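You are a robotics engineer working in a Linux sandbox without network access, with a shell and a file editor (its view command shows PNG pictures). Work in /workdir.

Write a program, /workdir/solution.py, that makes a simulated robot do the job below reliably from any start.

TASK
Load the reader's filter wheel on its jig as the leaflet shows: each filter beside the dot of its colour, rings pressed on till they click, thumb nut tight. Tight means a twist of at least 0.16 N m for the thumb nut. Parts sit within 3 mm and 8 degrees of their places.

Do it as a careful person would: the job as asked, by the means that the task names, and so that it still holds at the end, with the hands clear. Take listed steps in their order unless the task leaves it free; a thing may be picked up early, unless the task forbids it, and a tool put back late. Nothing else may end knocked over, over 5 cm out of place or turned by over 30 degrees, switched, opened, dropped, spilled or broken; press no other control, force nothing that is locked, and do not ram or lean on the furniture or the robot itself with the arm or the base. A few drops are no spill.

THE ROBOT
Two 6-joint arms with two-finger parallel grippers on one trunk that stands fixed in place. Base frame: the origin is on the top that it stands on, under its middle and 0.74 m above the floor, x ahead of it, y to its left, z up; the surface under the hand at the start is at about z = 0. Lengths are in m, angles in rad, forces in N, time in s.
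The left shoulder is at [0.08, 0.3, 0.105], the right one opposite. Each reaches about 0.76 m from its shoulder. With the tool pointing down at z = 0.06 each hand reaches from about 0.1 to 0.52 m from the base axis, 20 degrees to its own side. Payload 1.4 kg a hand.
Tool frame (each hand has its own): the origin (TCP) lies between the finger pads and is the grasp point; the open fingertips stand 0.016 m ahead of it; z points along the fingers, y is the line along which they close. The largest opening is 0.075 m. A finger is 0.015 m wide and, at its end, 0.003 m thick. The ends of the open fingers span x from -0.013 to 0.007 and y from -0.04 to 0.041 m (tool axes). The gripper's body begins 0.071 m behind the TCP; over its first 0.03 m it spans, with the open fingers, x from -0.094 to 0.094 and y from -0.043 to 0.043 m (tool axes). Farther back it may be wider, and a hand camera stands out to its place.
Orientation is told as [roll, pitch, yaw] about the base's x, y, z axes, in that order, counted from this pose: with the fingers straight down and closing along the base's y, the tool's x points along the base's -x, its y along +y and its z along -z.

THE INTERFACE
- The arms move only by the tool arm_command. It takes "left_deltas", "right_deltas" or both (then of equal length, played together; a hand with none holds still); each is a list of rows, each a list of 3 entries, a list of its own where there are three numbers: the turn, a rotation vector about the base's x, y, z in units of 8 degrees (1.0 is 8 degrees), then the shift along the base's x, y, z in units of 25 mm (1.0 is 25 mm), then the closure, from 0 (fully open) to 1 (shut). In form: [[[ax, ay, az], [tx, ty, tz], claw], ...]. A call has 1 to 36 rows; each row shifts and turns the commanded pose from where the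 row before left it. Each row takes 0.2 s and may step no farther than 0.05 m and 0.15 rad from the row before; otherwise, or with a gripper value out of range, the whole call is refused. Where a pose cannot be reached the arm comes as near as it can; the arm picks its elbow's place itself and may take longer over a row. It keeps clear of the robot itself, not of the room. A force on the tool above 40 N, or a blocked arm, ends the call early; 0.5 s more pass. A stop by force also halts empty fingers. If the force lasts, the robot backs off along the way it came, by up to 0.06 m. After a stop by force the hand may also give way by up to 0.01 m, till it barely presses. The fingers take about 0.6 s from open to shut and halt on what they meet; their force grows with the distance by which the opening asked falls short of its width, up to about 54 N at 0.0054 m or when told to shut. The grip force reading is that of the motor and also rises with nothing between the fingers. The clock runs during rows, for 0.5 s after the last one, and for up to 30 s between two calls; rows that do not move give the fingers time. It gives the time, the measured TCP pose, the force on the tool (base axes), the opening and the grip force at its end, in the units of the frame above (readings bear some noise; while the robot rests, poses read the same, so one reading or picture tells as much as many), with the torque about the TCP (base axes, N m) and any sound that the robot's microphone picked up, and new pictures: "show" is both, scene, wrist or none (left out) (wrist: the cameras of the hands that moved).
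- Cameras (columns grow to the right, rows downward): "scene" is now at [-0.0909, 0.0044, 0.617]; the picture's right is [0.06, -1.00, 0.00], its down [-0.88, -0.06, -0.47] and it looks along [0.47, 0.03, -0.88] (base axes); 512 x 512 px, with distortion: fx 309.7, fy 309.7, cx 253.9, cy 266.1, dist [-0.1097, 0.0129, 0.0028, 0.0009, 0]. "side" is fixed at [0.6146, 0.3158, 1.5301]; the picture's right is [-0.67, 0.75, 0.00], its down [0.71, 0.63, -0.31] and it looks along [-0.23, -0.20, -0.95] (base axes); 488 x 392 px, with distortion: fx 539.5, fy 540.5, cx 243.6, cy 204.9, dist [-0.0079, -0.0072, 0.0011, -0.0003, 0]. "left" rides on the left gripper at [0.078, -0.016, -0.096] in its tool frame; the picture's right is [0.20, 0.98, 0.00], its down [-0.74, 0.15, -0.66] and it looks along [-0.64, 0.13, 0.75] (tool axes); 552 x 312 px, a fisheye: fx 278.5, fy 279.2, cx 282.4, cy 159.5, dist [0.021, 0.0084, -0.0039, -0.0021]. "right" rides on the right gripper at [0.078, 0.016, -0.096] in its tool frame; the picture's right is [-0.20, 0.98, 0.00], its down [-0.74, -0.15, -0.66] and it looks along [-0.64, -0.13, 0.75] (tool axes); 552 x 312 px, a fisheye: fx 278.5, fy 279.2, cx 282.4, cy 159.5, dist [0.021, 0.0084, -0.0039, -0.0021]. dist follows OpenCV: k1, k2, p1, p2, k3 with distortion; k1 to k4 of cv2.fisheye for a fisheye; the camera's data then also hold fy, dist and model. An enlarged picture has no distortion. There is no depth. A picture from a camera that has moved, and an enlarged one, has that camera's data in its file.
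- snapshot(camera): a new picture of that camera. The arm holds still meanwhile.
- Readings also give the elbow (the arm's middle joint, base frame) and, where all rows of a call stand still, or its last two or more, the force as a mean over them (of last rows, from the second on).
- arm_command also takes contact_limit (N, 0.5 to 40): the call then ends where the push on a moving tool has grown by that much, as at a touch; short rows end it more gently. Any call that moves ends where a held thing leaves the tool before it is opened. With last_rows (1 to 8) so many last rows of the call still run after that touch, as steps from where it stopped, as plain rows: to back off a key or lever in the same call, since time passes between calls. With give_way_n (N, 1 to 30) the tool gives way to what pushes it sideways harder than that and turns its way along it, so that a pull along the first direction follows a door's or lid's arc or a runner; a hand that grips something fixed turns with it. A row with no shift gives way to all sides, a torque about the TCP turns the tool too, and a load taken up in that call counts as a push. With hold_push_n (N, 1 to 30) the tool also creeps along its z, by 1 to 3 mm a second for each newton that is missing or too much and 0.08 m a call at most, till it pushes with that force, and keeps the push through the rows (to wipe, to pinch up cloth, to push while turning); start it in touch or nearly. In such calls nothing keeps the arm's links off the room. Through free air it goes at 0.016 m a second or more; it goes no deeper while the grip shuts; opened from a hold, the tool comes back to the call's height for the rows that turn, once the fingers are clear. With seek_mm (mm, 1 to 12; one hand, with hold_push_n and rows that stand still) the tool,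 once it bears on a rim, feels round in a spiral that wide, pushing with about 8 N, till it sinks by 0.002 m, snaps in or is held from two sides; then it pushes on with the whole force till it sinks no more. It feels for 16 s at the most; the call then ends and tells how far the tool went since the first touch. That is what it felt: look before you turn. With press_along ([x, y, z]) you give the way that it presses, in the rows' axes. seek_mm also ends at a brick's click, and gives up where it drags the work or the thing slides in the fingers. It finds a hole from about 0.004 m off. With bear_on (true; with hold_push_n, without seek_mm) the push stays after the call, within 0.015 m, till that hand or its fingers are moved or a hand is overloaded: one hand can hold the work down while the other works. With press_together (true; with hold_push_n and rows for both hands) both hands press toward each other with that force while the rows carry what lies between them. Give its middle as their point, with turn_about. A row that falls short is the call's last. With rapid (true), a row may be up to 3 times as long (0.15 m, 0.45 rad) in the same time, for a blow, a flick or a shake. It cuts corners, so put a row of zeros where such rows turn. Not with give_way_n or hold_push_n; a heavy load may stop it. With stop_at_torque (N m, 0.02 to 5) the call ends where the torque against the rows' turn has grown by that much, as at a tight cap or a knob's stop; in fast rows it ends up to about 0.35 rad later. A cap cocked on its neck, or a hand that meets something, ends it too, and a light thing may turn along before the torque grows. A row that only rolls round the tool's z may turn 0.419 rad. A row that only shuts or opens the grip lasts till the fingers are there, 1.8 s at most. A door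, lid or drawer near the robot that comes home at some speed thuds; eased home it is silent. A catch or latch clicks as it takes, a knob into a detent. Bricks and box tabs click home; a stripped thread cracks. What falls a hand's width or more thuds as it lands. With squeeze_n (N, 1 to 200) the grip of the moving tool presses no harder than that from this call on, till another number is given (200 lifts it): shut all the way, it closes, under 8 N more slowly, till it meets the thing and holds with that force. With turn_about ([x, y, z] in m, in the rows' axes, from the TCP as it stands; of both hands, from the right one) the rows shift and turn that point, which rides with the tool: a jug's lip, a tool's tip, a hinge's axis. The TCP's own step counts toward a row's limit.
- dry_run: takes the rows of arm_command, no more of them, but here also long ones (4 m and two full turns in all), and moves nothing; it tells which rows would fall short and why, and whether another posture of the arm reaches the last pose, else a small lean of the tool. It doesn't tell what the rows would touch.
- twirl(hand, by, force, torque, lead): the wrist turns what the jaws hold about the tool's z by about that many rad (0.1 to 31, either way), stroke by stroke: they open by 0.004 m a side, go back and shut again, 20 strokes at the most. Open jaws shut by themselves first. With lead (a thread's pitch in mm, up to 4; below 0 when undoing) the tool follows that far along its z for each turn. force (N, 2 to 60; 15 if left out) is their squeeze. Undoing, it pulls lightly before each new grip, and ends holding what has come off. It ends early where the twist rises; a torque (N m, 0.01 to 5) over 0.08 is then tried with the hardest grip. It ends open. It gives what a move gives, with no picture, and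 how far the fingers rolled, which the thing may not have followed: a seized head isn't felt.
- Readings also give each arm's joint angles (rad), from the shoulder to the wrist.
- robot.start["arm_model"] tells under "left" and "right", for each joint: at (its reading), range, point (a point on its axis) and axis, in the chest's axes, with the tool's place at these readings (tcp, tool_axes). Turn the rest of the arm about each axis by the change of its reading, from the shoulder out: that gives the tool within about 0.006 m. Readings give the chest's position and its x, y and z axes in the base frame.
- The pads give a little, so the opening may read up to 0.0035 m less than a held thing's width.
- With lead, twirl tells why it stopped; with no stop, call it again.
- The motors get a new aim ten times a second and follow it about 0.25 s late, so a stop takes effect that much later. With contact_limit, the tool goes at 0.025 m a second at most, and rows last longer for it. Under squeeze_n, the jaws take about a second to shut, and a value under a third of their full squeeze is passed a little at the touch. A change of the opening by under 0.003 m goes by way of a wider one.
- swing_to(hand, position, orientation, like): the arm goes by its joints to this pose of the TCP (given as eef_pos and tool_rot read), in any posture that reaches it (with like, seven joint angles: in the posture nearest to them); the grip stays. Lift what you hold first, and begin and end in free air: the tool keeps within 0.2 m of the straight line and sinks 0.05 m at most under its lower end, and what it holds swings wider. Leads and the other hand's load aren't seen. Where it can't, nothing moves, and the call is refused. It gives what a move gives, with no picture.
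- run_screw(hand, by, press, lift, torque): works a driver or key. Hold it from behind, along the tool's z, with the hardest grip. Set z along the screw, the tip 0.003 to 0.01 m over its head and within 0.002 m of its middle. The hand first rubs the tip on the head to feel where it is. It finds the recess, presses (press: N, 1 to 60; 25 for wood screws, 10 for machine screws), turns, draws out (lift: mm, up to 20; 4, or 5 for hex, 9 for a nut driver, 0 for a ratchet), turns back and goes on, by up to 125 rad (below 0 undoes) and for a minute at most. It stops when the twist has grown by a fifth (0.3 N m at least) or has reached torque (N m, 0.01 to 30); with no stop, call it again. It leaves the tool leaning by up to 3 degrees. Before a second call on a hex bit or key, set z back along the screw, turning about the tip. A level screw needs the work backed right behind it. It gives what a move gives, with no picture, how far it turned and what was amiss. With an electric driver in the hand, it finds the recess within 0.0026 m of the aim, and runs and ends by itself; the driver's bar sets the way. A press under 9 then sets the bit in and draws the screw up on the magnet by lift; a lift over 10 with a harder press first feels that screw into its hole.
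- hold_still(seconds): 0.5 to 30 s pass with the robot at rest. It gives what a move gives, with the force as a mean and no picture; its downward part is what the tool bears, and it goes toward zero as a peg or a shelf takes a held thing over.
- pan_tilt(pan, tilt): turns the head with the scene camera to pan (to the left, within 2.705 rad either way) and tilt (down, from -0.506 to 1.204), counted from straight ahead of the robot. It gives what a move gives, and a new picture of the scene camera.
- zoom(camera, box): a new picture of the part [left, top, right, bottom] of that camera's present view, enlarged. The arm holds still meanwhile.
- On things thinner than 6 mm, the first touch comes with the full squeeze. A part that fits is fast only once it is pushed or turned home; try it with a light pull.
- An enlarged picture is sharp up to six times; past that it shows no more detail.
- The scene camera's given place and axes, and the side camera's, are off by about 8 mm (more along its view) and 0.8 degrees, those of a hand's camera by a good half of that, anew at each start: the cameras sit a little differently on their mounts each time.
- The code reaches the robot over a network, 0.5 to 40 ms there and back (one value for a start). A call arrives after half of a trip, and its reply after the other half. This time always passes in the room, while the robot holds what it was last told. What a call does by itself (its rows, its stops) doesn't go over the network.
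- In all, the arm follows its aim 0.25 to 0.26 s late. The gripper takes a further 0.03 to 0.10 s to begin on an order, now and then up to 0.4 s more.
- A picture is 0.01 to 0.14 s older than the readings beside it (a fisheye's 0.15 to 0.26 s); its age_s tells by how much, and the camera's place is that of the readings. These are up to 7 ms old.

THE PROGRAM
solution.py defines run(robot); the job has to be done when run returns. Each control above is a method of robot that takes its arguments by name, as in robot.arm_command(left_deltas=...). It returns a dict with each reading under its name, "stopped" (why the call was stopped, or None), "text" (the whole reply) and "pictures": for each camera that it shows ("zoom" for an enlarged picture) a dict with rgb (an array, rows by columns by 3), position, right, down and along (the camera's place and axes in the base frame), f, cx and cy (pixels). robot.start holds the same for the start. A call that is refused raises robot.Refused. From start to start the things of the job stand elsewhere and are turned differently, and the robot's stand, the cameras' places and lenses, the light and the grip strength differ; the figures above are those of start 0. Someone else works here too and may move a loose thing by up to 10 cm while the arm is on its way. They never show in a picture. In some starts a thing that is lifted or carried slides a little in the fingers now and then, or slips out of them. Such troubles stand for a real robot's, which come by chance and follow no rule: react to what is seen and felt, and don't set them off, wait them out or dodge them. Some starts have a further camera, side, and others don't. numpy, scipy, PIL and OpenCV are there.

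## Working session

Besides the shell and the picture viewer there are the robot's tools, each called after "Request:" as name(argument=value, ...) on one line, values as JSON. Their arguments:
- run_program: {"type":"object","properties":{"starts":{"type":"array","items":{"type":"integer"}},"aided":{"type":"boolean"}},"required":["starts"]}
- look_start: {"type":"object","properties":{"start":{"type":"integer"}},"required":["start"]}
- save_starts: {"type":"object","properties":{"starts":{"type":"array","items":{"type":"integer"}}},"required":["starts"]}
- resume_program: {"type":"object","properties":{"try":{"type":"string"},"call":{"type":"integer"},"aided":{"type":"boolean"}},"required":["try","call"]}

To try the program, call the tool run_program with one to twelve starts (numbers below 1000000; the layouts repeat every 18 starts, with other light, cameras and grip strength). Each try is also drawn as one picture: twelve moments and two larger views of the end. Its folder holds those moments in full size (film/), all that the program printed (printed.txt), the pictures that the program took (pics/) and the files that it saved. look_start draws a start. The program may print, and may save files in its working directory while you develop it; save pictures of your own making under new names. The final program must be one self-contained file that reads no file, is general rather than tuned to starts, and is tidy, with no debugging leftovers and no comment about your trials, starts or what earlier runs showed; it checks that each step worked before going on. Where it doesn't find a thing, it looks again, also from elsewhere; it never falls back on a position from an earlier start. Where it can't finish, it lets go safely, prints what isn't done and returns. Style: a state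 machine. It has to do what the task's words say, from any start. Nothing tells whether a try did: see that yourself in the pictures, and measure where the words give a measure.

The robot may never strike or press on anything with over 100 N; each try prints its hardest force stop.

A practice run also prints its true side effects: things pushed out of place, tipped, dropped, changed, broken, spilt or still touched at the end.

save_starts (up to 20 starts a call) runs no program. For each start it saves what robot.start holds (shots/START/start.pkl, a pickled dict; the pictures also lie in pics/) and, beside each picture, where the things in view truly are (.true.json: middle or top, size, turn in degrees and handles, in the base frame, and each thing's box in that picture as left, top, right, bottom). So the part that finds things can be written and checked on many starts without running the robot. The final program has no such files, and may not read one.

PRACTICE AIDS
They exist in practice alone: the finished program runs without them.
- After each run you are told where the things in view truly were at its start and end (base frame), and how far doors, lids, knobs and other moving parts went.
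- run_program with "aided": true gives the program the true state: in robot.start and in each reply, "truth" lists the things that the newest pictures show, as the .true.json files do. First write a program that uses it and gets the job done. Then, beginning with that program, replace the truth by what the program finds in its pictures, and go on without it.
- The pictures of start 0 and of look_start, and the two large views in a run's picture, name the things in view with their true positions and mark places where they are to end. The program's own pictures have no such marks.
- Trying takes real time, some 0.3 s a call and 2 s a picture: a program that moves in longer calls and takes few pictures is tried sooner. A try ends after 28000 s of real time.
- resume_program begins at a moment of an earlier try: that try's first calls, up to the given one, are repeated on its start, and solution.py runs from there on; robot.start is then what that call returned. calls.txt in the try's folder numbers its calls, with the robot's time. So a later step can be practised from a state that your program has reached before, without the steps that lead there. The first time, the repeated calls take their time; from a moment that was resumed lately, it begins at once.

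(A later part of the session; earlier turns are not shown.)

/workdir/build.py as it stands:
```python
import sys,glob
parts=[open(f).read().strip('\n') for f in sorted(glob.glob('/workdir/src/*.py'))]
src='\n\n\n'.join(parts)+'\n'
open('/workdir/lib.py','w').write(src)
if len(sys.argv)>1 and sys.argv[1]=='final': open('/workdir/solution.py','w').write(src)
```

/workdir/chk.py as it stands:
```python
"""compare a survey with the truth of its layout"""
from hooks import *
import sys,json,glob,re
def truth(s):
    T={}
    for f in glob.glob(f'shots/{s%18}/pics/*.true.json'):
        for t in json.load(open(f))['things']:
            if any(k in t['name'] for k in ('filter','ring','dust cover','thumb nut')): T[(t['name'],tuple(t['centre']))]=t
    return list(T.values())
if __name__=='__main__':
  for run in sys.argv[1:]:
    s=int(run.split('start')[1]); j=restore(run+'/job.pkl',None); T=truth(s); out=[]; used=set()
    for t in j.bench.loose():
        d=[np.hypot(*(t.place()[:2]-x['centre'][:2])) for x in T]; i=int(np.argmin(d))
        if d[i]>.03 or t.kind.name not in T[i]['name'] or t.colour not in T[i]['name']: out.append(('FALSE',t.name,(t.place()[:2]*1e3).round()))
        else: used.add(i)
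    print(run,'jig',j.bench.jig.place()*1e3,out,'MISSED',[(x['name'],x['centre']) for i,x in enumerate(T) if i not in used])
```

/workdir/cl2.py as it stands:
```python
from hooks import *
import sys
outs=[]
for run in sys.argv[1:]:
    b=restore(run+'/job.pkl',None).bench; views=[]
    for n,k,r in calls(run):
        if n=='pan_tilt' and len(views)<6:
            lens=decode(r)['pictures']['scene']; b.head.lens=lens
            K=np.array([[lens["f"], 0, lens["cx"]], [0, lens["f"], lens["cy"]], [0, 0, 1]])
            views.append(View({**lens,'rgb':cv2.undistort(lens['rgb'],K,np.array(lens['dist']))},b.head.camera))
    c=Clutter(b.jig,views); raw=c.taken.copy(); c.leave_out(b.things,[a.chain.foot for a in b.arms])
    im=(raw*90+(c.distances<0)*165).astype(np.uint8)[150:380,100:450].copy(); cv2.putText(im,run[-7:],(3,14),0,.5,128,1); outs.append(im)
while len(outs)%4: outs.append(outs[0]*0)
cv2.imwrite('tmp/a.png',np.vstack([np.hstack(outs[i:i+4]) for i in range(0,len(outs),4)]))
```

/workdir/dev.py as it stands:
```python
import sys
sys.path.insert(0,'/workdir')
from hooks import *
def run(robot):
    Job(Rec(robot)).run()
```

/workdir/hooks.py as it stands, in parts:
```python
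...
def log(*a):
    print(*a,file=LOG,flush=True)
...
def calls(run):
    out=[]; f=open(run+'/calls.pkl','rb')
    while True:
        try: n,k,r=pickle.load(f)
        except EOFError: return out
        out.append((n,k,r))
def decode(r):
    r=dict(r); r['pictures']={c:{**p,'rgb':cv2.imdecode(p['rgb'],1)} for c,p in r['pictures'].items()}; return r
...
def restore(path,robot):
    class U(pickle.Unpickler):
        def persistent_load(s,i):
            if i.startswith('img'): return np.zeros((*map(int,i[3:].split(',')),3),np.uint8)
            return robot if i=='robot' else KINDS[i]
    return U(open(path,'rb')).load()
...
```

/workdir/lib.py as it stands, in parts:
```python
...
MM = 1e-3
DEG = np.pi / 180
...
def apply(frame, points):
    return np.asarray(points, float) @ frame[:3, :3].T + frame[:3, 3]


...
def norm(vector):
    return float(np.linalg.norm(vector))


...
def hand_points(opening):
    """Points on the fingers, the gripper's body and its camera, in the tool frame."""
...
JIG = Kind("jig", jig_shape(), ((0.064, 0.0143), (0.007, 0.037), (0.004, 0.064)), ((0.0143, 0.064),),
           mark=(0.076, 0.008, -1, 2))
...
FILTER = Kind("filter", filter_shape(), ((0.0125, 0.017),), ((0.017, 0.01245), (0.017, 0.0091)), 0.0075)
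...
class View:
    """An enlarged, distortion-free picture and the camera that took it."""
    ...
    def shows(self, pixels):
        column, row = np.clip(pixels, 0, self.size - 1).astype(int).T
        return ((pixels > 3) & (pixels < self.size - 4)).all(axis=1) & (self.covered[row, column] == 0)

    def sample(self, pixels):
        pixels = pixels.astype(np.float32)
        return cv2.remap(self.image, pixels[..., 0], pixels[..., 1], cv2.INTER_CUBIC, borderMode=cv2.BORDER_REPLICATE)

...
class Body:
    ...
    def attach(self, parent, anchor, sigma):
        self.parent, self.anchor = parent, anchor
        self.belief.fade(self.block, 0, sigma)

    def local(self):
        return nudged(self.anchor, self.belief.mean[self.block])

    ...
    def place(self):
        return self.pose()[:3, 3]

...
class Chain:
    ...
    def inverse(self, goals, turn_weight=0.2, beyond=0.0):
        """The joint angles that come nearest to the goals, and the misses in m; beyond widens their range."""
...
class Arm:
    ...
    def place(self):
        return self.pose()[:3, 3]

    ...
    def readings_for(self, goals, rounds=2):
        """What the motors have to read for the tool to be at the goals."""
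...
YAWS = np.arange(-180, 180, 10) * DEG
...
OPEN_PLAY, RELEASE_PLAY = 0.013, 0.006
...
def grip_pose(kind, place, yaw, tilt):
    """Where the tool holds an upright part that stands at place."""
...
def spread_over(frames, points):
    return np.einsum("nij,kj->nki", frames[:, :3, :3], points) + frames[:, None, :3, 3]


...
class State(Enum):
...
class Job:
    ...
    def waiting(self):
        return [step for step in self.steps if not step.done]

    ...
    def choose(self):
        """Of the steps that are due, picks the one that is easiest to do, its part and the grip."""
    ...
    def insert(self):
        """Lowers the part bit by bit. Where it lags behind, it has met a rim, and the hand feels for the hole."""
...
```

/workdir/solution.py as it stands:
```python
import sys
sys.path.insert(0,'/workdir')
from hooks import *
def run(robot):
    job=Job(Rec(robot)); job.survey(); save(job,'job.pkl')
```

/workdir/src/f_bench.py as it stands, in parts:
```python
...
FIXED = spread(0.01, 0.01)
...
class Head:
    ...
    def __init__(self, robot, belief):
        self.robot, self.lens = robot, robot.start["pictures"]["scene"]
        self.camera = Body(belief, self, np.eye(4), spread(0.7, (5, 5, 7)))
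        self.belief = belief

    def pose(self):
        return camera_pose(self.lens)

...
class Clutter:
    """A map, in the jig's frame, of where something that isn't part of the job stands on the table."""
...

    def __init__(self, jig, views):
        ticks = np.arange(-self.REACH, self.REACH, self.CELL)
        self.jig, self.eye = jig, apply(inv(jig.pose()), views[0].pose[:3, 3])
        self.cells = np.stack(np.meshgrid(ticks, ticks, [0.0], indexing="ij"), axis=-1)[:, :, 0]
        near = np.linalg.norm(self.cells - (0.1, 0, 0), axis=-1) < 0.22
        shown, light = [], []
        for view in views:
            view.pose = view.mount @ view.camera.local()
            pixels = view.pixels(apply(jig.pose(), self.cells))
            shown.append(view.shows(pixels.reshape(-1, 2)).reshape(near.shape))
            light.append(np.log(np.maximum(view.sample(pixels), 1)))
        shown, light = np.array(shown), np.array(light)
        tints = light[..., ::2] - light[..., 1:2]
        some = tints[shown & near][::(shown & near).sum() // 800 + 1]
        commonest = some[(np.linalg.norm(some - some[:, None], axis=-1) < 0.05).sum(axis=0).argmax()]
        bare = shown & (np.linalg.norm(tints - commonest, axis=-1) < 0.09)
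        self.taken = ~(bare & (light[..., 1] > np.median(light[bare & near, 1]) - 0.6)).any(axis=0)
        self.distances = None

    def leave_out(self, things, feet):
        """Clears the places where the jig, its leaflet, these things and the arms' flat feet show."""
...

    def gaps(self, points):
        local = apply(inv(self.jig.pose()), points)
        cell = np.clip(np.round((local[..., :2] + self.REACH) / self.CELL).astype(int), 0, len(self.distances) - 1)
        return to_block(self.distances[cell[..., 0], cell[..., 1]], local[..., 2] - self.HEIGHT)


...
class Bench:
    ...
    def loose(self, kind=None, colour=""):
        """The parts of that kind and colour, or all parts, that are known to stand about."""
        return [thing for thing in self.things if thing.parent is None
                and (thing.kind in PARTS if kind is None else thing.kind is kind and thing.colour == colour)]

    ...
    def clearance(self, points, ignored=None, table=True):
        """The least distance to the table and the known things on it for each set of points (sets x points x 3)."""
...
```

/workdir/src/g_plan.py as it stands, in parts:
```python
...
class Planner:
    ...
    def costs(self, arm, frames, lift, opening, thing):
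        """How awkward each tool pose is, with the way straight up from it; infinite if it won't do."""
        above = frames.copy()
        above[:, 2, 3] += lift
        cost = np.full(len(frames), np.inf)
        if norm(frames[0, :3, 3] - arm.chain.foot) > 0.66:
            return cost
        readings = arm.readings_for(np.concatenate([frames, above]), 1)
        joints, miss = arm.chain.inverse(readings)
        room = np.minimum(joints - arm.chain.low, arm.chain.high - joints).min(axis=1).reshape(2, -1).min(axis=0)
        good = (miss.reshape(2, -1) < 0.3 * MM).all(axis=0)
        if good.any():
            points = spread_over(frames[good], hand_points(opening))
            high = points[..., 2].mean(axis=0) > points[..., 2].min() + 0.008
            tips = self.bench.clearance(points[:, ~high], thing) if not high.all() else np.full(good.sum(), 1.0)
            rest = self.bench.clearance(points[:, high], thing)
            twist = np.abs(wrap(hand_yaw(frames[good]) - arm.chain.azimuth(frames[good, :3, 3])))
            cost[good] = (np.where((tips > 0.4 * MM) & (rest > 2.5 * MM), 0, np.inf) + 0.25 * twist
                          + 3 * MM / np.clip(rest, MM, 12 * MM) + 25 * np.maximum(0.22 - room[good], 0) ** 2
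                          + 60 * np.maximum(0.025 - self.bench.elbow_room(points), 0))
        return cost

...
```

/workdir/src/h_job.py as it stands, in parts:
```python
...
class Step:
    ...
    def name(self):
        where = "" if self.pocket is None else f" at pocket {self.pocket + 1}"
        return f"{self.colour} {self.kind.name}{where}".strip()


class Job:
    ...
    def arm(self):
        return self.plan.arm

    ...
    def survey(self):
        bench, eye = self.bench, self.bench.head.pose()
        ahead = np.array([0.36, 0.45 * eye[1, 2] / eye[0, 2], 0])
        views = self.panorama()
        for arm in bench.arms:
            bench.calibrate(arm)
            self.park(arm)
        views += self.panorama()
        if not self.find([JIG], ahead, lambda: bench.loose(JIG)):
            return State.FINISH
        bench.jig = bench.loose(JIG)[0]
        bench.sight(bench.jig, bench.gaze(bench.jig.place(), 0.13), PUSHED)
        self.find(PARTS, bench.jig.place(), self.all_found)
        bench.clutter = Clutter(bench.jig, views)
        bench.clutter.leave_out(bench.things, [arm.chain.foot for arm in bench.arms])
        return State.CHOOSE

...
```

View /workdir/tmp/a.png

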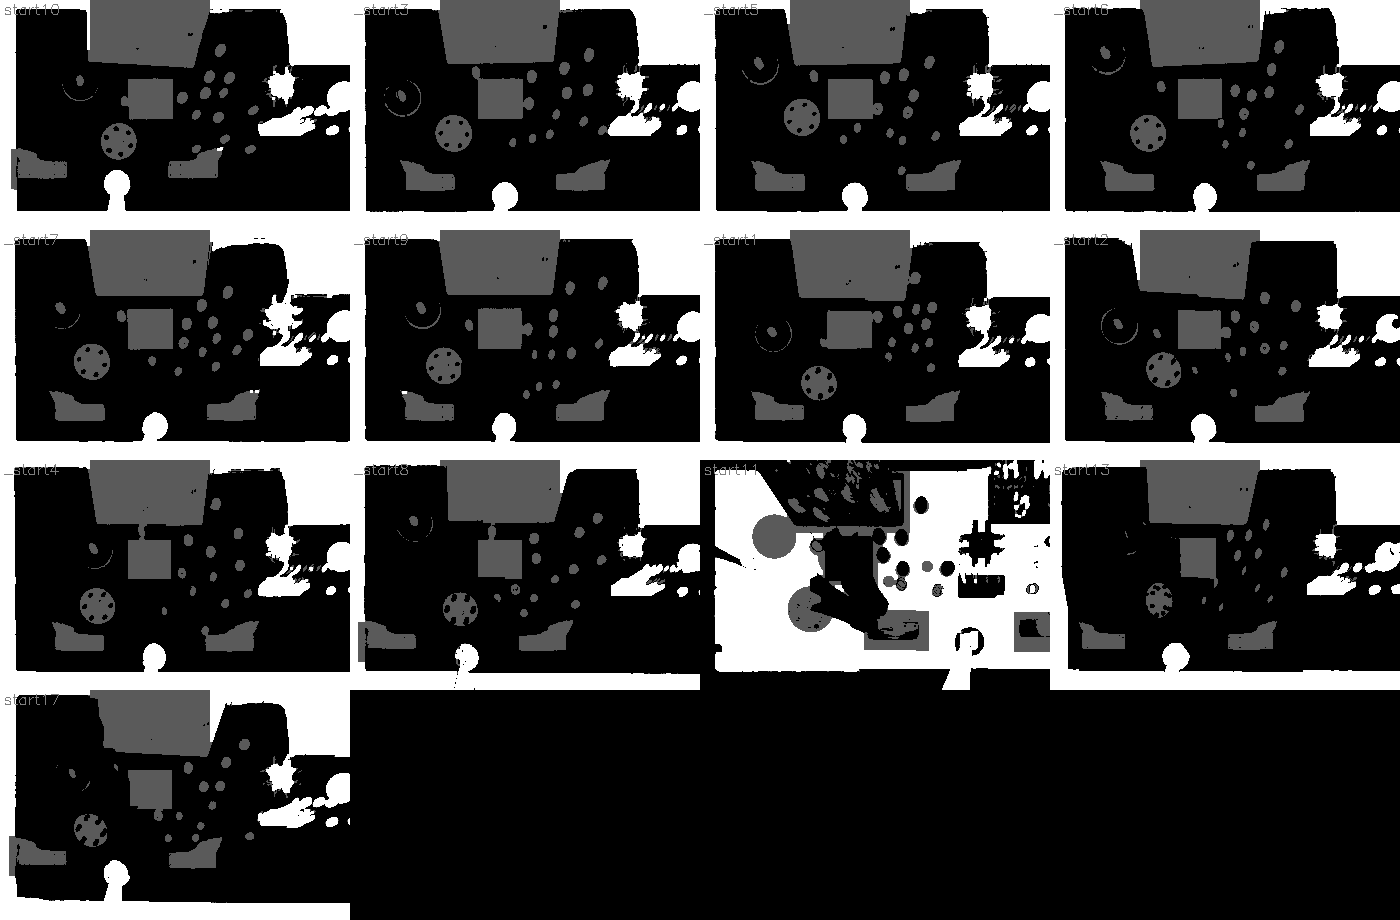

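```bash
cd /workdir && python3 - <<'E'
s=open('src/f_bench.py').read()
i=s.index("    def __init__(self, jig, views):"); j=s.index("    def gaps(self, points):")
s=s[:i]+'''    def __init__(self, jig, views, things, feet):
        ticks = np.arange(-self.REACH, self.REACH, self.CELL)
        cells = np.stack(np.meshgrid(ticks, ticks, [0.0], indexing="ij"), axis=-1)[:, :, 0]
        places, x, y = apply(jig.pose(), cells), cells[..., 0], cells[..., 1]
        eye = views[0].pose[:3, 3]
        # The jig, its leaflet, the parts and the arms' flat feet are known by name.
        known = (np.abs(x) < 0.1) & (np.abs(y) < 0.11) | (x < -0.11) & (np.abs(y) < 0.24)
        beside = np.zeros(known.shape, bool)
        for foot in feet:
            known |= (np.abs(places - foot) < (0.08, 0.13, 1)).all(axis=-1)
        for thing in things:
            shadow = (thing.place() - eye) * (1, 1, 0) * thing.kind.height / eye[2] / 2
            gap = np.linalg.norm(places - thing.place() - shadow, axis=-1) - thing.kind.radius - norm(shadow)
            known, beside = known | (gap < 4 * MM), beside | (gap < (0.07 if thing is jig else 0.02))
        taken = ~known & ~self.bare(views, places, beside & ~known)
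        solid = cv2.morphologyEx(taken.astype(np.uint8), cv2.MORPH_OPEN, np.ones((3, 3), np.uint8))
        outside, inside = (cv2.distanceTransform(mask, cv2.DIST_L2, 5) for mask in (1 - solid, solid))
        self.jig, self.distances = jig, (outside - inside) * self.CELL

    @staticmethod
    def bare(views, places, sample):
        """The places where some view shows the table, whose tint is the commonest among the sample."""
        shown, light = [], []
        for view in views:
            view.pose = view.mount @ view.camera.local()
            pixels = view.pixels(places)
            shown.append(view.shows(pixels.reshape(-1, 2)).reshape(sample.shape))
            light.append(np.log(np.maximum(view.sample(pixels), 1)))
        shown, light = np.array(shown), np.array(light)
        tints = light[..., ::2] - light[..., 1:2]
        some = tints[shown & sample][::(shown & sample).sum() // 800 + 1]
        commonest = some[(np.linalg.norm(some - some[:, None], axis=-1) < 0.05).sum(axis=0).argmax()]
        alike = shown & (np.linalg.norm(tints - commonest, axis=-1) < 0.09)
        return (alike & (light[..., 1] > np.median(light[alike & sample, 1]) - 0.6)).any(axis=0)

'''+s[j:]
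open('src/f_bench.py','w').write(s)
def sub(f,a,b):
    s=open(f).read(); assert s.count(a)==1,(f,a,s.count(a)); open(f,'w').write(s.replace(a,b))
sub('src/h_job.py','''        bench.clutter = Clutter(bench.jig, views)
        bench.clutter.leave_out(bench.things, [arm.chain.foot for arm in bench.arms])
''','''        bench.clutter = Clutter(bench.jig, views, bench.things, [arm.chain.foot for arm in bench.arms])
''')
sub('cl2.py',"c=Clutter(b.jig,views); raw=c.taken.copy(); c.leave_out(b.things,[a.chain.foot for a in b.arms])","c=Clutter(b.jig,views,b.things,[a.chain.foot for a in b.arms]); raw=0")
E
python3 build.py; python3 cl2.py runs/025_start* runs/024_start{1,2,4,8,11,13,17} && echo ok
```

```text
ok
```

View /workdir/tmp/a.png

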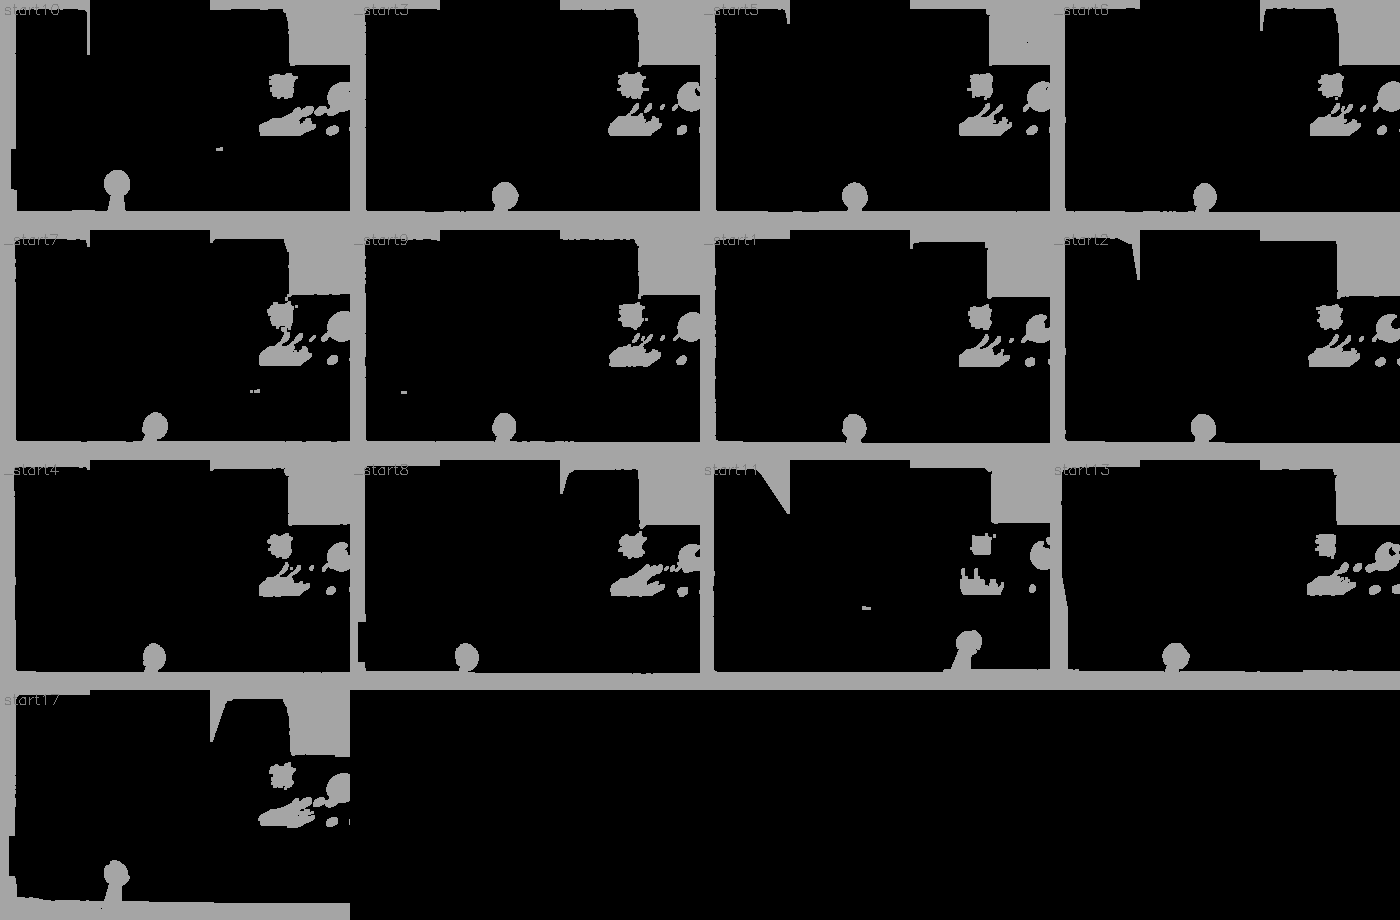

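```bash
cd /workdir && sed -i 's/< (0.08, 0.13, 1))/< (0.1, 0.15, 1))/' src/f_bench.py && python3 build.py && cat > pl.py <<'E'
"""offline pass of the planner"""
import hooks
from hooks import *
import sys
hooks.LOG=open('/dev/null','w'); hooks.SAVE_STATES=()
for run in sys.argv[1:]:
    j=restore(run+'/job.pkl',None); b=j.bench; views=[]
    b.things=[t for t in b.things if t.kind is not JIG or t is b.jig]
    for n,k,r in calls(run):
        if n=='pan_tilt' and len(views)<6:
            lens=decode(r)['pictures']['scene']; b.head.lens=lens
            K=np.array([[lens["f"], 0, lens["cx"]], [0, lens["f"], lens["cy"]], [0, 0, 1]])
            views.append(View({**lens,'rgb':cv2.undistort(lens['rgb'],K,np.array(lens['dist']))},b.head.camera))
    b.clutter=Clutter(b.jig,views,b.things,[a.chain.foot for a in b.arms])
    for s,c in zip([s for s in j.steps if s.kind is FILTER],'red purple blue green yellow orange'.split()): s.colour=c
    out=[]
    while j.waiting:
        t0=time.process_time(); r=j.choose(); dt=time.process_time()-t0
        if r is not State.APPROACH: out.append(f'STUCK {r.name} {j.waiting[0].name}'); break
        p=j.plan
        out.append(f"{j.part.kind.name[0]}{'' if j.step.pocket is None else j.step.pocket}{p.arm.side[0].upper()}{'*' if p.halt is not None else ''} {p.cost:.1f}/{p.tilt/DEG:.0f}"+(f'({dt:.0f}s)' if dt>3 else ''))
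        if p.halt is not None: j.part.attach(None,p.halt,FIXED); continue
        j.part.attach(j.base,j.step.seat,FIXED); j.step.done=True; j.rounds=0; j.wheel=j.wheel or j.part
    print(run[-7:],' | '.join(out),flush=True)
E
(python3 pl.py runs/025_start* > tmp/p1.txt 2>&1 & python3 pl.py runs/024_start{1,2,4,8,11,13,17} > tmp/p2.txt 2>&1; wait); cat tmp/p1.txt tmp/p2.txt
```

```text
start10 wR 1.2/0 | f0R 0.7/0(6s) | f5R 0.7/0(5s) | f1R 0.7/0(4s) | f4R 1.1/4(3s) | f3R 1.6/36 | STUCK SEARCH blue filter at pocket 3
_start3 wL 1.1/16 | f0R 0.8/8(7s) | f1R 0.8/8(6s) | f5R 0.8/12(5s) | f2L 0.9/16(3s) | f4R 0.9/16 | f3R 2.9/36 | r0R 0.7/8(6s) | r5R 0.8/12(5s) | r4R 0.9/16(4s) | r2R 1.0/16(3s) | r1R 1.1/12 | r3L 1.1/16 | cL 0.8/12 | nL 1.3/24
_start5 wL 0.9/16 | f0R 0.8/8(7s) | f1R 0.8/8(4s) | f2L 0.9/16(3s) | f4R 0.9/16 | f5L 1.1/24 | f3R 1.1/20 | r0R 0.7/8(5s) | r5R 0.8/12(4s) | r4R 0.9/16(3s) | r1R 1.0/12 | r2R 1.0/16 | r3L 1.1/16 | cL 0.8/12 | nL 1.3/24
_start6 wL 1.0/16 | f0R 0.8/8(5s) | f1R 0.8/8(4s) | f2L 0.9/16(3s) | f5L 1.0/16 | f4R 1.1/16 | f3R 1.6/20 | r0R 0.8/8(4s) | r5R 0.8/12(4s) | r1R 0.9/8(3s) | r4R 0.9/16 | r2R 1.0/16 | r3R 1.3/20 | cL 0.9/16 | nL 1.3/24
_start7 wL 1.0/16 | f0R 0.8/8(6s) | f1R 0.8/12(4s) | f5R 0.8/12(3s) | f2L 0.9/16 | f3R 1.0/20 | f4R 1.0/16 | r0R 0.8/8(5s) | r5R 0.8/12(6s) | r2L 0.9/16(5s) | r1R 1.0/12(3s) | r4R 1.0/20 | r3R 1.5/20 | cL 0.8/12 | nL 1.3/20
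_start9 wL 1.2/16 | f0R 0.8/8(7s) | f1R 0.8/8(6s) | f5L 0.8/8(5s) | f2L 0.9/16(3s) | f4L 1.0/20 | f3R 1.9/36 | r0R 0.8/8(7s) | r5R 0.8/12(5s) | r1R 0.9/8(4s) | r4R 0.9/16 | r2R 1.2/12 | r3R 1.5/20 | cL 0.8/12 | nL 1.3/20
_start1 wR 0.9/16 | f0R 0.8/8(5s) | f1R 0.8/8(6s) | f5R 0.8/12(3s) | f2L 0.9/16 | f3R 1.0/20 | f4R 1.1/16 | r0R 0.8/8(7s) | r5R 0.8/12(6s) | r4R 0.9/16(3s) | r1R 0.9/8 | r2R 1.2/16 | r3R 2.1/36 | cL 0.8/12 | nL 1.3/24
_start2 wL 2.0/-8 | f5L 0.8/8(5s) | f0R 0.8/8(5s) | f1R 0.8/8(4s) | f2L 0.9/16(3s) | f3R 1.0/20 | f4R 1.1/16 | r0R 0.8/8(5s) | r5R 0.8/12(4s) | r4R 0.9/16(4s) | r2R 1.0/16(3s) | r1R 1.0/8 | r3L 1.2/16 | cL 0.8/12 | nL 1.3/24
_start4 wL 1.2/16 | f0R 0.8/8(7s) | f1R 0.8/8(6s) | f2L 0.9/16(4s) | f4R 1.2/16(3s) | f5L 1.3/32 | f3R 1.9/36 | r0R 0.7/8(6s) | r5R 0.8/12(4s) | r2L 0.9/16 | r4R 0.9/16 | r1R 0.9/8 | r3R 2.2/36 | cL 0.8/12 | nL 1.6/20
_start8 wR 1.2/8 | f0R 0.7/0(5s) | f1R 0.7/4(4s) | f2R 0.8/8 | f4R 0.8/8 | f5R 1.0/4 | f3R 1.0/24 | r0R 0.7/0(6s) | r2R 0.7/8(5s) | r1R 0.8/4(3s) | r4R 0.8/8 | r5R 0.9/12 | r3R 1.4/20 | cL 1.1/28 | nR 1.0/12
start11 wL 0.8/8 | f0L 0.7/0(4s) | f5L 0.7/0(3s) | f2L 0.7/4 | f3L 0.8/8 | f4L 0.9/4 | f1L 0.9/0 | r4L 0.7/4(5s) | r2L 0.7/4(4s) | r0L 0.7/0(3s) | r5L 0.9/8 | r1L 1.5/16 | r3L 1.9/36 | cL 1.3/36 | nL 0.8/8
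start13 wR 0.8/8 | f5R 0.7/4(6s) | f1R 0.7/4(6s) | f4R 0.8/8(5s) | f2R 0.8/8(4s) | f0R 0.8/4 | f3R 1.0/8 | r0R 0.7/4(6s) | r4R 0.7/8(5s) | r5R 0.8/4(4s) | r2R 0.9/8(3s) | r1R 0.8/8 | r3R 1.4/16 | cL 0.9/20 | nR 1.1/16
start17 wR 0.7/8 | f3R 0.7/4(6s) | f1R 0.9/0(6s) | f2R 1.1/4(5s) | f0L 1.2/20(3s) | f4R 1.4/32 | STUCK SEARCH orange filter at pocket 6
```

```bash
cd /workdir && cat > tmp/q.py <<'E'
import sys; sys.path.insert(0,'/workdir')
import hooks
from hooks import *
for run,col in (('runs/025_start10','blue'),('runs/024_start17','orange')):
    j=restore(run+'/job.pkl',None); b=j.bench
    t=b.loose(FILTER,col)[0]; print(run,t.place()*1e3)
    for arm in b.arms:
        print(arm.side,'foot',arm.chain.foot,'dist',norm(t.place()-arm.chain.foot), 'low',arm.chain.low/DEG,'high',arm.chain.high/DEG)
        tilts=np.arange(-48,61,6)*DEG
        frames=np.array([grip_pose(t.kind,t.place(),y,k) for y in YAWS for k in tilts])
        jo,miss=arm.chain.inverse(arm.readings_for(frames,1))
        ok=(miss<3e-4).reshape(len(YAWS),-1)
        cl=b.clearance(spread_over(frames,hand_points(t.kind.width+OPEN_PLAY)),t).reshape(len(YAWS),-1)
        print('     ',' '.join('%4d'%(k/DEG) for k in tilts))
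        for i,y in enumerate(YAWS):
            if ok[i].any(): print('%5d'%round(y/DEG),' '.join('%4d'%(c*1e3) if o else '   .' for c,o in zip(cl[i],ok[i])))
E
python3 tmp/q.py; python3 - <<'E'
import sys; sys.path.insert(0,'/workdir')
from chk import *
for s in range(18):
    T=truth(s); print(s,sorted((round(min(np.hypot(t['centre'][0]-.06,t['centre'][1]-y) for y in(.3,-.3)),3),t['name']) for t in T)[:2])
E
```

```text
runs/025_start10 [ 142.28 -307.94   -0.01]
left foot [0.06 0.3  0.  ] dist 0.6134651788427615 low [-145.  -85.   26.  -85.    5. -115.] high [170. 115. 172.  79. 175. 115.]
       -48  -42  -36  -29  -24  -18  -12   -6    0    6   12   18   24   29   36   42   48   54   59
 -140    .    .    .    .    .    .    .    .    .    .    .    .    .    .    .    .    .    .  -24
 -130    .    .    .    .    .    .    .    .    .    .    .    .    .    .    .    .   -5  -11  -24
 -120    .    .    .    .    .    .    .    .    .    .    .    .    .    .    .  -18  -11  -11  -24
 -110    .    .    .    .    .    .    .    .    .    .    .    .    .    .    .  -18  -16  -11  -24
 -100    .    .    .    .    .    .    .    .    .    .    .    .    .    .  -23  -21  -18  -16  -24
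  -90    .    .    .    .    .    .    .    .    .    .    .    .    .    .  -26  -25  -23  -20  -24
  -80    .    .    .    .    .    .    .    .    .    .    .    .    .    .  -29  -29  -28  -27  -25
  -70    .    .    .    .    .    .    .    .    .    .    .    .    .    .  -34  -34  -34  -34  -34
  -60    .    .    .    .    .    .    .    .    .    .    .    .    .    .  -41  -41  -41  -41  -41
  -50    .    .    .    .    .    .    .    .    .    .    .    .    .    .    .  -47  -50  -50  -51
  -40    .    .    .    .    .    .    .    .    .    .    .    .    .    .    .  -50  -48  -51  -49
  -30    .    .    .    .    .    .    .    .    .    .    .    .    .    .    .    .    .  -45  -45
right foot [ 0.06 -0.3   0.  ] dist 0.08256343807285421 low [-145.  -85.   26.  -85.    5. -115.] high [170. 115. 172.  79. 175. 115.]
       -48  -42  -36  -29  -24  -18  -12   -6    0    6   12   18   24   29   36   42   48   54   59
 -160  -47  -45  -46  -47    .    .    .    .    .    .    .    .    .    .    .    .    .    .    .
 -150  -53  -53  -52  -53  -51  -53    .    .    .    .    .    .    .    .    .    .    .    .    .
 -140  -50  -49  -49  -49  -50  -50  -48  -44  -42    .    .    .    .    .    .    .    .    .    .
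 -130  -40  -40  -40  -40  -40  -40  -40  -40  -38  -34    .    .    .    .    .    .    .    .    .
 -120  -31  -33  -33  -33  -33  -33  -33  -33  -33  -33  -30    .    .    .    .    .    .    .    .
 -110  -19  -23  -26  -28  -29  -29  -28  -28  -28  -28  -28  -28    .    .    .    .    .    .    .
 -100   -9  -12  -16  -20  -23  -26  -26  -26  -26  -26  -26  -26    .    .    .    .    .    .    .
  -90   -4   -3   -8  -12  -15  -20  -23  -26  -26  -26  -26  -26  -26    .    .    .    .    .    .
  -80   -4   -5   -2   -7  -12  -13  -17  -22  -26  -28  -29  -29  -29  -29    .    .    .    .    .
  -70   -6   -1   -2   -3   -8  -13  -16  -19  -23  -26  -30  -33  -34  -34    .    .    .    .    .
  -60   -4   -5    0   -3   -5  -10  -16  -19  -23  -27  -29  -32  -37  -40    .    .    .    .    .
  -50   -2   -1    3   -2   -5   -8  -13  -19  -23  -29  -34  -37  -37  -40    .    .    .    .    .
  -40   -4   -3    3    4   -5   -8  -12  -17  -23  -31  -36  -42  -44  -47    .    .    .    .    .
  -30   -2    2    3    5    2   -7  -12  -17  -23  -31  -36  -43  -44  -46    .    .    .    .    .
  -20   -8   -1    4    5    2   -3  -12  -17  -23  -31  -40  -43  -48  -49  -54    .    .    .    .
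  -10   -4   -1    9    6    2   -2  -11  -17  -23  -33  -40  -43  -47  -45    .    .    .    .    .
    0   -3   -1    9    6    2   -2  -10  -17  -23  -32  -40  -43  -46  -44    .    .    .    .    .
   10   -4   -1    9    5    2   -4  -12  -17  -23  -31  -40  -43  -48  -50  -54    .    .    .    .
   20  -10   -1    6    5    1   -8  -12  -17  -23  -31  -36  -43  -44  -47    .    .    .    .    .
   30   -2    0    3    4   -5   -8  -12  -17  -23  -31  -36  -41  -44  -45    .    .    .    .    .
   40   -2    7    7   -2   -5   -8  -14  -19  -23  -29  -32  -37  -36  -39    .    .    .    .    .
   50   -2    5    0   -3   -5  -11  -16  -19  -23  -27  -28  -32  -37  -40    .    .    .    .    .
   60   -2    2   -2   -3   -9  -13  -16  -19  -22  -27  -31  -33  -33  -33    .    .    .    .    .
   70   -2   -3   -2   -8  -12  -13  -18  -22  -26  -28  -28  -28  -28  -28    .    .    .    .    .
   80   -5   -3   -8  -12  -16  -20  -24  -26  -26  -26  -26  -26  -26    .    .    .    .    .    .
   90   -9  -13  -17  -21  -24  -26  -26  -26  -26  -26  -26  -26    .    .    .    .    .    .    .
  100  -21  -24  -27  -29  -29  -29  -29  -29  -29  -29  -29    .    .    .    .    .    .    .    .
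  110  -32  -34  -34  -34  -34  -34  -34  -34  -34  -34  -30    .    .    .    .    .    .    .    .
  120  -41  -41  -41  -41  -41  -41  -41  -41  -38  -34    .    .    .    .    .    .    .    .    .
  130  -51  -51  -50  -50  -50  -51  -48  -44  -43    .    .    .    .    .    .    .    .    .    .
  140  -54  -53  -53  -54  -52    .    .    .    .    .    .    .    .    .    .    .    .    .    .
  150  -46  -44  -45  -46    .    .    .    .    .    .    .    .    .    .    .    .    .    .    .
  160  -53  -53  -53    .    .    .    .    .    .    .    .    .    .    .    .    .    .    .    .
  170  -47  -48  -47    .    .    .    .    .    .    .    .    .    .    .    .    .    .    .    .
runs/024_start17 [ 142.42 -313.1    -0.01]
left foot [0.06 0.3  0.  ] dist 0.6185270906643838 low [-145.  -85.   26.  -85.    5. -115.] high [170. 115. 172.  79. 175. 115.]
       -48  -42  -36  -29  -24  -18  -12   -6    0    6   12   18   24   29   36   42   48   54   59
 -140    .    .    .    .    .    .    .    .    .    .    .    .    .    .    .    .    .    .  -24
 -130    .    .    .    .    .    .    .    .    .    .    .    .    .    .    .    .   -6  -11  -24
 -120    .    .    .    .    .    .    .    .    .    .    .    .    .    .    .  -18  -12  -11  -24
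 -110    .    .    .    .    .    .    .    .    .    .    .    .    .    .    .  -18  -16  -12  -24
 -100    .    .    .    .    .    .    .    .    .    .    .    .    .    .  -23  -22  -18  -17  -24
  -90    .    .    .    .    .    .    .    .    .    .    .    .    .    .  -26  -26  -24  -22  -24
  -80    .    .    .    .    .    .    .    .    .    .    .    .    .    .  -29  -29  -29  -29  -28
  -70    .    .    .    .    .    .    .    .    .    .    .    .    .    .  -35  -35  -35  -35  -35
  -60    .    .    .    .    .    .    .    .    .    .    .    .    .    .    .  -44  -44  -44  -44
  -50    .    .    .    .    .    .    .    .    .    .    .    .    .    .    .  -44  -48  -52  -54
  -40    .    .    .    .    .    .    .    .    .    .    .    .    .    .    .    .  -51  -51  -54
  -30    .    .    .    .    .    .    .    .    .    .    .    .    .    .    .    .    .  -46  -45
right foot [ 0.06 -0.3   0.  ] dist 0.08354133884276656 low [-145.  -85.   26.  -85.    5. -115.] high [170. 115. 172.  79. 175. 115.]
       -48  -42  -36  -29  -24  -18  -12   -6    0    6   12   18   24   29   36   42   48   54   59
 -160  -52  -49  -49  -50  -48    .    .    .    .    .    .    .    .    .    .    .    .    .    .
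 -150  -52  -53  -53  -51  -52  -53  -49  -48  -49    .    .    .    .    .    .    .    .    .    .
 -140  -45  -45  -45  -45  -45  -45  -45  -43  -38    .    .    .    .    .    .    .    .    .    .
 -130  -37  -37  -37  -37  -37  -37  -37  -37  -37  -34    .    .    .    .    .    .    .    .    .
 -120  -26  -29  -30  -30  -30  -30  -30  -30  -30  -30  -30    .    .    .    .    .    .    .    .
 -110  -15  -18  -22  -25  -26  -26  -26  -26  -26  -26  -26  -27    .    .    .    .    .    .    .
 -100   -5   -7  -12  -16  -20  -23  -25  -25  -25  -25  -25  -25  -25    .    .    .    .    .    .
  -90   -2   -3   -5  -10  -12  -16  -21  -24  -26  -26  -26  -26  -26    .    .    .    .    .    .
  -80   -2   -1   -2   -4  -10  -13  -16  -19  -24  -27  -29  -29  -29  -29    .    .    .    .    .
  -70   -2   -1   -2   -3   -5  -12  -16  -19  -23  -24  -29  -33  -35  -35    .    .    .    .    .
  -60   -4   -1    2   -3   -5   -8  -16  -19  -23  -29  -32  -31  -35  -39  -42    .    .    .    .
  -50   -5   -1    2    1   -5   -8  -12  -19  -23  -30  -36  -37  -41  -42    .    .    .    .    .
  -40   -5    0    2    5   -2   -8  -12  -17  -23  -31  -36  -43  -44  -51    .    .    .    .    .
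  -30   -2    0    5    5    2   -5  -12  -17  -23  -31  -38  -43  -43  -45  -46    .    .    .    .
  -20   -2    3    6    6    2   -2  -11  -17  -23  -33  -40  -43  -48  -46  -49    .    .    .    .
  -10   -4    0    3    6    2   -2  -10  -17  -23  -33  -40  -43  -51  -47    .    .    .    .    .
    0   -5   -1    2    5    2   -2  -10  -17  -23  -32  -40  -43  -45  -43  -46    .    .    .    .
   10   -5   -2    2    5    2   -4  -12  -17  -23  -31  -40  -43  -45  -48  -49    .    .    .    .
   20   -8   -8    2    2    0   -8  -12  -17  -23  -31  -36  -43  -44  -51    .    .    .    .    .
   30   -7   -6    3    2   -5   -8  -12  -18  -23  -31  -36  -37  -44  -42    .    .    .    .    .
   40   -2   -1    3   -3   -5   -8  -15  -19  -23  -29  -32  -33  -34  -39  -43    .    .    .    .
   50   -8   -5   -1   -3   -5  -12  -16  -19  -23  -26  -28  -32  -36  -37  -37    .    .    .    .
   60   -4   -1   -2   -3   -9  -13  -16  -19  -23  -27  -30  -31  -31  -31    .    .    .    .    .
   70   -7   -8   -3   -9  -12  -15  -19  -23  -26  -27  -27  -27  -26    .    .    .    .    .    .
   80   -9   -5  -10  -14  -18  -22  -24  -25  -25  -25  -25  -25  -25    .    .    .    .    .    .
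   90  -12  -16  -20  -23  -25  -26  -26  -26  -26  -26  -26  -26    .    .    .    .    .    .    .
  100  -24  -27  -29  -29  -29  -29  -29  -29  -29  -29  -29    .    .    .    .    .    .    .    .
  110  -35  -35  -35  -35  -35  -35  -35  -35  -35  -33    .    .    .    .    .    .    .    .    .
  120  -43  -43  -43  -43  -43  -43  -44  -43  -38  -36    .    .    .    .    .    .    .    .    .
  130  -54  -53  -52  -53  -54  -53  -49  -46  -46    .    .    .    .    .    .    .    .    .    .
  140  -52  -52  -50  -51  -51    .    .    .    .    .    .    .    .    .    .    .    .    .    .
  150  -45  -45  -46  -45    .    .    .    .    .    .    .    .    .    .    .    .    .    .    .
  160  -51  -51  -51    .    .    .    .    .    .    .    .    .    .    .    .    .    .    .    .
  170  -51  -53  -49    .    .    .    .    .    .    .    .    .    .    .    .    .    .    .    .
0 [(np.float64(0.172), 'filter wheel'), (np.float64(0.223), 'orange filter')]
1 [(np.float64(0.177), 'yellow filter'), (np.float64(0.196), 'filter wheel')]
2 [(np.float64(0.164), 'yellow filter'), (np.float64(0.198), 'orange filter')]
3 [(np.float64(0.214), 'filter wheel'), (np.float64(0.215), 'green filter')]
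4 [(np.float64(0.11), 'orange filter'), (np.float64(0.152), 'yellow filter')]
5 [(np.float64(0.126), 'orange filter'), (np.float64(0.179), 'green filter')]
6 [(np.float64(0.136), 'orange filter'), (np.float64(0.15), 'yellow filter')]
7 [(np.float64(0.187), 'yellow filter'), (np.float64(0.206), 'filter wheel')]
8 [(np.float64(0.138), 'orange filter'), (np.float64(0.176), 'red filter')]
9 [(np.float64(0.146), 'yellow filter'), (np.float64(0.191), 'filter wheel')]
10 [(np.float64(0.08), 'blue filter'), (np.float64(0.168), 'orange filter')]
11 [(np.float64(0.138), 'purple filter'), (np.float64(0.178), 'orange filter')]
12 [(np.float64(0.117), 'yellow filter'), (np.float64(0.224), 'orange filter')]
13 [(np.float64(0.177), 'orange filter'), (np.float64(0.18), 'green filter')]
14 [(np.float64(0.153), 'blue filter'), (np.float64(0.175), 'yellow filter')]
15 [(np.float64(0.12), 'yellow filter'), (np.float64(0.121), 'orange filter')]
16 [(np.float64(0.18), 'orange filter'), (np.float64(0.191), 'filter wheel')]
17 [(np.float64(0.086), 'orange filter'), (np.float64(0.129), 'red filter')]
```

```bash
cd /workdir && sed -i 's/^TILTS = .*/TILTS = np.r_[-32:-8:6, -8:37:4] * DEG/' src/g_plan.py && python3 build.py && (python3 pl.py runs/025_start10 > tmp/p1.txt 2>&1 & python3 pl.py runs/024_start17 > tmp/p2.txt 2>&1; wait); cat tmp/p1.txt tmp/p2.txt
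```

```text
start10 wR 1.2/0 | f0R 0.5/0(5s) | f1R 0.5/0(4s) | f5R 0.5/0(3s) | f4R 1.1/4 | f3R 1.6/36 | f2R 3.0/-26 | r0R 0.6/0(5s) | r5R 0.6/0(6s) | r4R 0.7/4(5s) | r1R 0.7/0(4s) | r2R 0.8/4 | r3R 1.9/36 | cL 1.0/20 | nR 0.8/4
start17 wR 0.7/8 | f3R 0.7/4(9s) | f1R 0.8/0(8s) | f2R 1.0/4(6s) | f0L 1.2/20(4s) | f4R 1.4/32 | f5R 2.4/-32 | r0R 0.6/0(7s) | r5R 0.6/0(6s) | r4R 0.6/4(4s) | r1R 0.8/0(4s) | r2R 0.8/4 | r3R 1.2/16 | cL 1.0/20 | nR 1.3/12
```

```bash
cd /workdir && cat > ed.py <<'E'
def sub(f,a,b):
    f='/workdir/src/'+f; s=open(f).read(); assert s.count(a)==1,(f,a,s.count(a)); open(f,'w').write(s.replace(a,b))
def between(f,a,b,new):
    f='/workdir/src/'+f; s=open(f).read(); i=s.index(a); j=s.index(b,i) if b else len(s); open(f,'w').write(s[:i]+new+s[j:])
E
python3 - <<'E'
from ed import *
sub('g_plan.py','''            points = spread_over(frames[good], hand_points(opening))
            high = points[..., 2].mean(axis=0) > points[..., 2].min() + 0.008
            tips = self.bench.clearance(points[:, ~high], thing) if not high.all() else np.full(good.sum(), 1.0)
            rest = self.bench.clearance(points[:, high], thing)
''','''            hand = hand_points(opening)
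            points = spread_over(frames[good], hand)
            tips, rest = (self.bench.clearance(points[:, some], thing) for some in (hand[:, 2] > 0.008, hand[:, 2] < 0.008))
''')
E
python3 build.py && cp dev.py solution.py
```

```text
(no output)
```

Request:
run_program(starts=[0,10])

```text
start 0: the program ran to its end; ended at 937 s after 470 calls; force stops 0; side effects: none; picture: runs/026_start0/film.png
truly, at the start (base frame, m): filter wheel middle [0.215, 0.226, 0.013], turned -70.0 degrees; purple filter middle [0.323, -0.171, 0.009], turned -94.0 degrees; blue filter middle [0.172, 0.016, 0.009], turned -176.0 degrees; green filter middle [0.301, -0.293, 0.009], turned -134.0 degrees; yellow filter middle [0.296, -0.218, 0.009], turned -156.0 degrees; orange filter middle [0.179, -0.111, 0.009], turned -31.0 degrees; red filter middle [0.209, -0.055, 0.009], turned -135.0 degrees; dust cover middle [0.475, 0.35, 0.009], turned 66.0 degrees; retaining ring middle [0.406, -0.138, 0.008], turned -6.0 degrees; retaining ring middle [0.397, -0.203, 0.008], turned -101.0 degrees; retaining ring middle [0.416, -0.308, 0.008], turned -70.0 degrees; retaining ring middle [0.488, -0.029, 0.008], turned 19.0 degrees; retaining ring middle [0.466, -0.174, 0.008], turned -5.0 degrees; retaining ring middle [0.564, -0.239, 0.008], turned -28.0 degrees; thumb nut middle [0.479, 0.153, 0.012], turned -127.0 degrees; red sample tube middle [0.268, -0.431, 0.065], turned -90.0 degrees
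truly, at the end (base frame, m): filter wheel middle [0.387, 0.02, 0.027], turned -90.0 degrees; purple filter middle [0.387, -0.031, 0.026], turned -85.0 degrees; blue filter middle [0.432, -0.005, 0.026], turned -146.0 degrees; green filter middle [0.431, 0.047, 0.026], turned -92.0 degrees; yellow filter middle [0.386, 0.072, 0.026], turned -127.0 degrees; orange filter middle [0.341, 0.046, 0.026], turned -2.0 degrees; red filter middle [0.341, -0.006, 0.026], turned -115.0 degrees; dust cover middle [0.387, 0.02, 0.049], turned 25.0 degrees; retaining ring middle [0.387, -0.032, 0.03], turned -16.0 degrees; retaining ring middle [0.386, 0.072, 0.03], turned -71.0 degrees; retaining ring middle [0.342, -0.006, 0.03], turned -20.0 degrees; retaining ring middle [0.432, -0.005, 0.03], turned 29.0 degrees; retaining ring middle [0.341, 0.046, 0.03], turned 25.0 degrees; retaining ring middle [0.432, 0.047, 0.03], turned -7.0 degrees; thumb nut middle [0.387, 0.02, 0.069], turned -141.0 degrees; blue sample tube middle [0.268, -0.557, 0.065], turned -90.0 degrees
The filter wheel is loaded.

start 10: the program ran to its end; ended at 451 s after 248 calls; force stops 0; side effects: none; picture: runs/026_start10/film.png
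truly, at the start (base frame, m): filter wheel middle [0.172, -0.003, 0.013], turned -169.0 degrees; purple filter middle [0.359, -0.415, 0.009], turned 16.0 degrees; blue filter middle [0.14, -0.308, 0.009], turned 13.0 degrees; green filter middle [0.29, -0.531, 0.009], turned -5.0 degrees; yellow filter middle [0.137, -0.52, 0.009], turned -56.0 degrees; orange filter middle [0.178, -0.42, 0.009], turned -16.0 degrees; red filter middle [0.273, -0.308, 0.009], turned -12.0 degrees; dust cover middle [0.406, 0.15, 0.009], turned -73.0 degrees; retaining ring middle [0.34, -0.254, 0.008], turned 102.0 degrees; retaining ring middle [0.262, -0.395, 0.008], turned -121.0 degrees; retaining ring middle [0.417, -0.437, 0.008], turned 153.0 degrees; retaining ring middle [0.356, -0.343, 0.008], turned -114.0 degrees; retaining ring middle [0.422, -0.359, 0.008], turned -75.0 degrees; retaining ring middle [0.525, -0.402, 0.008], turned 129.0 degrees; thumb nut middle [0.322, -0.023, 0.012], turned -24.0 degrees; wheel leaflet middle [0.572, -0.095, 0.133], turned -94.0 degrees
truly, at the end (base frame, m): filter wheel middle [0.337, -0.13, 0.027], turned -90.0 degrees; purple filter middle [0.337, -0.181, 0.026], turned 56.0 degrees; blue filter middle [0.14, -0.308, 0.009], turned 13.0 degrees; green filter middle [0.382, -0.103, 0.026], turned 75.0 degrees; yellow filter middle [0.337, -0.077, 0.026], turned 134.0 degrees; orange filter middle [0.292, -0.104, 0.026], turned 74.0 degrees; red filter middle [0.292, -0.156, 0.026], turned 19.0 degrees; dust cover middle [0.406, 0.15, 0.009], turned -73.0 degrees; retaining ring middle [0.34, -0.254, 0.008], turned 102.0 degrees; retaining ring middle [0.262, -0.395, 0.008], turned -121.0 degrees; retaining ring middle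 [0.417, -0.437, 0.008], turned 153.0 degrees; retaining ring middle [0.356, -0.343, 0.008], turned -114.0 degrees; retaining ring middle [0.422, -0.359, 0.008], turned -75.0 degrees; retaining ring middle [0.525, -0.402, 0.008], turned 129.0 degrees; thumb nut middle [0.322, -0.023, 0.012], turned -24.0 degrees; blue sample tube middle [0.218, -0.665, 0.065], turned -90.0 degrees
Not done: blue filter at pocket 3, ring at pocket 1, ring at pocket 2, ring at pocket 3, ring at pocket 4, ring at pocket 5, ring at pocket 6, cover, nut
```

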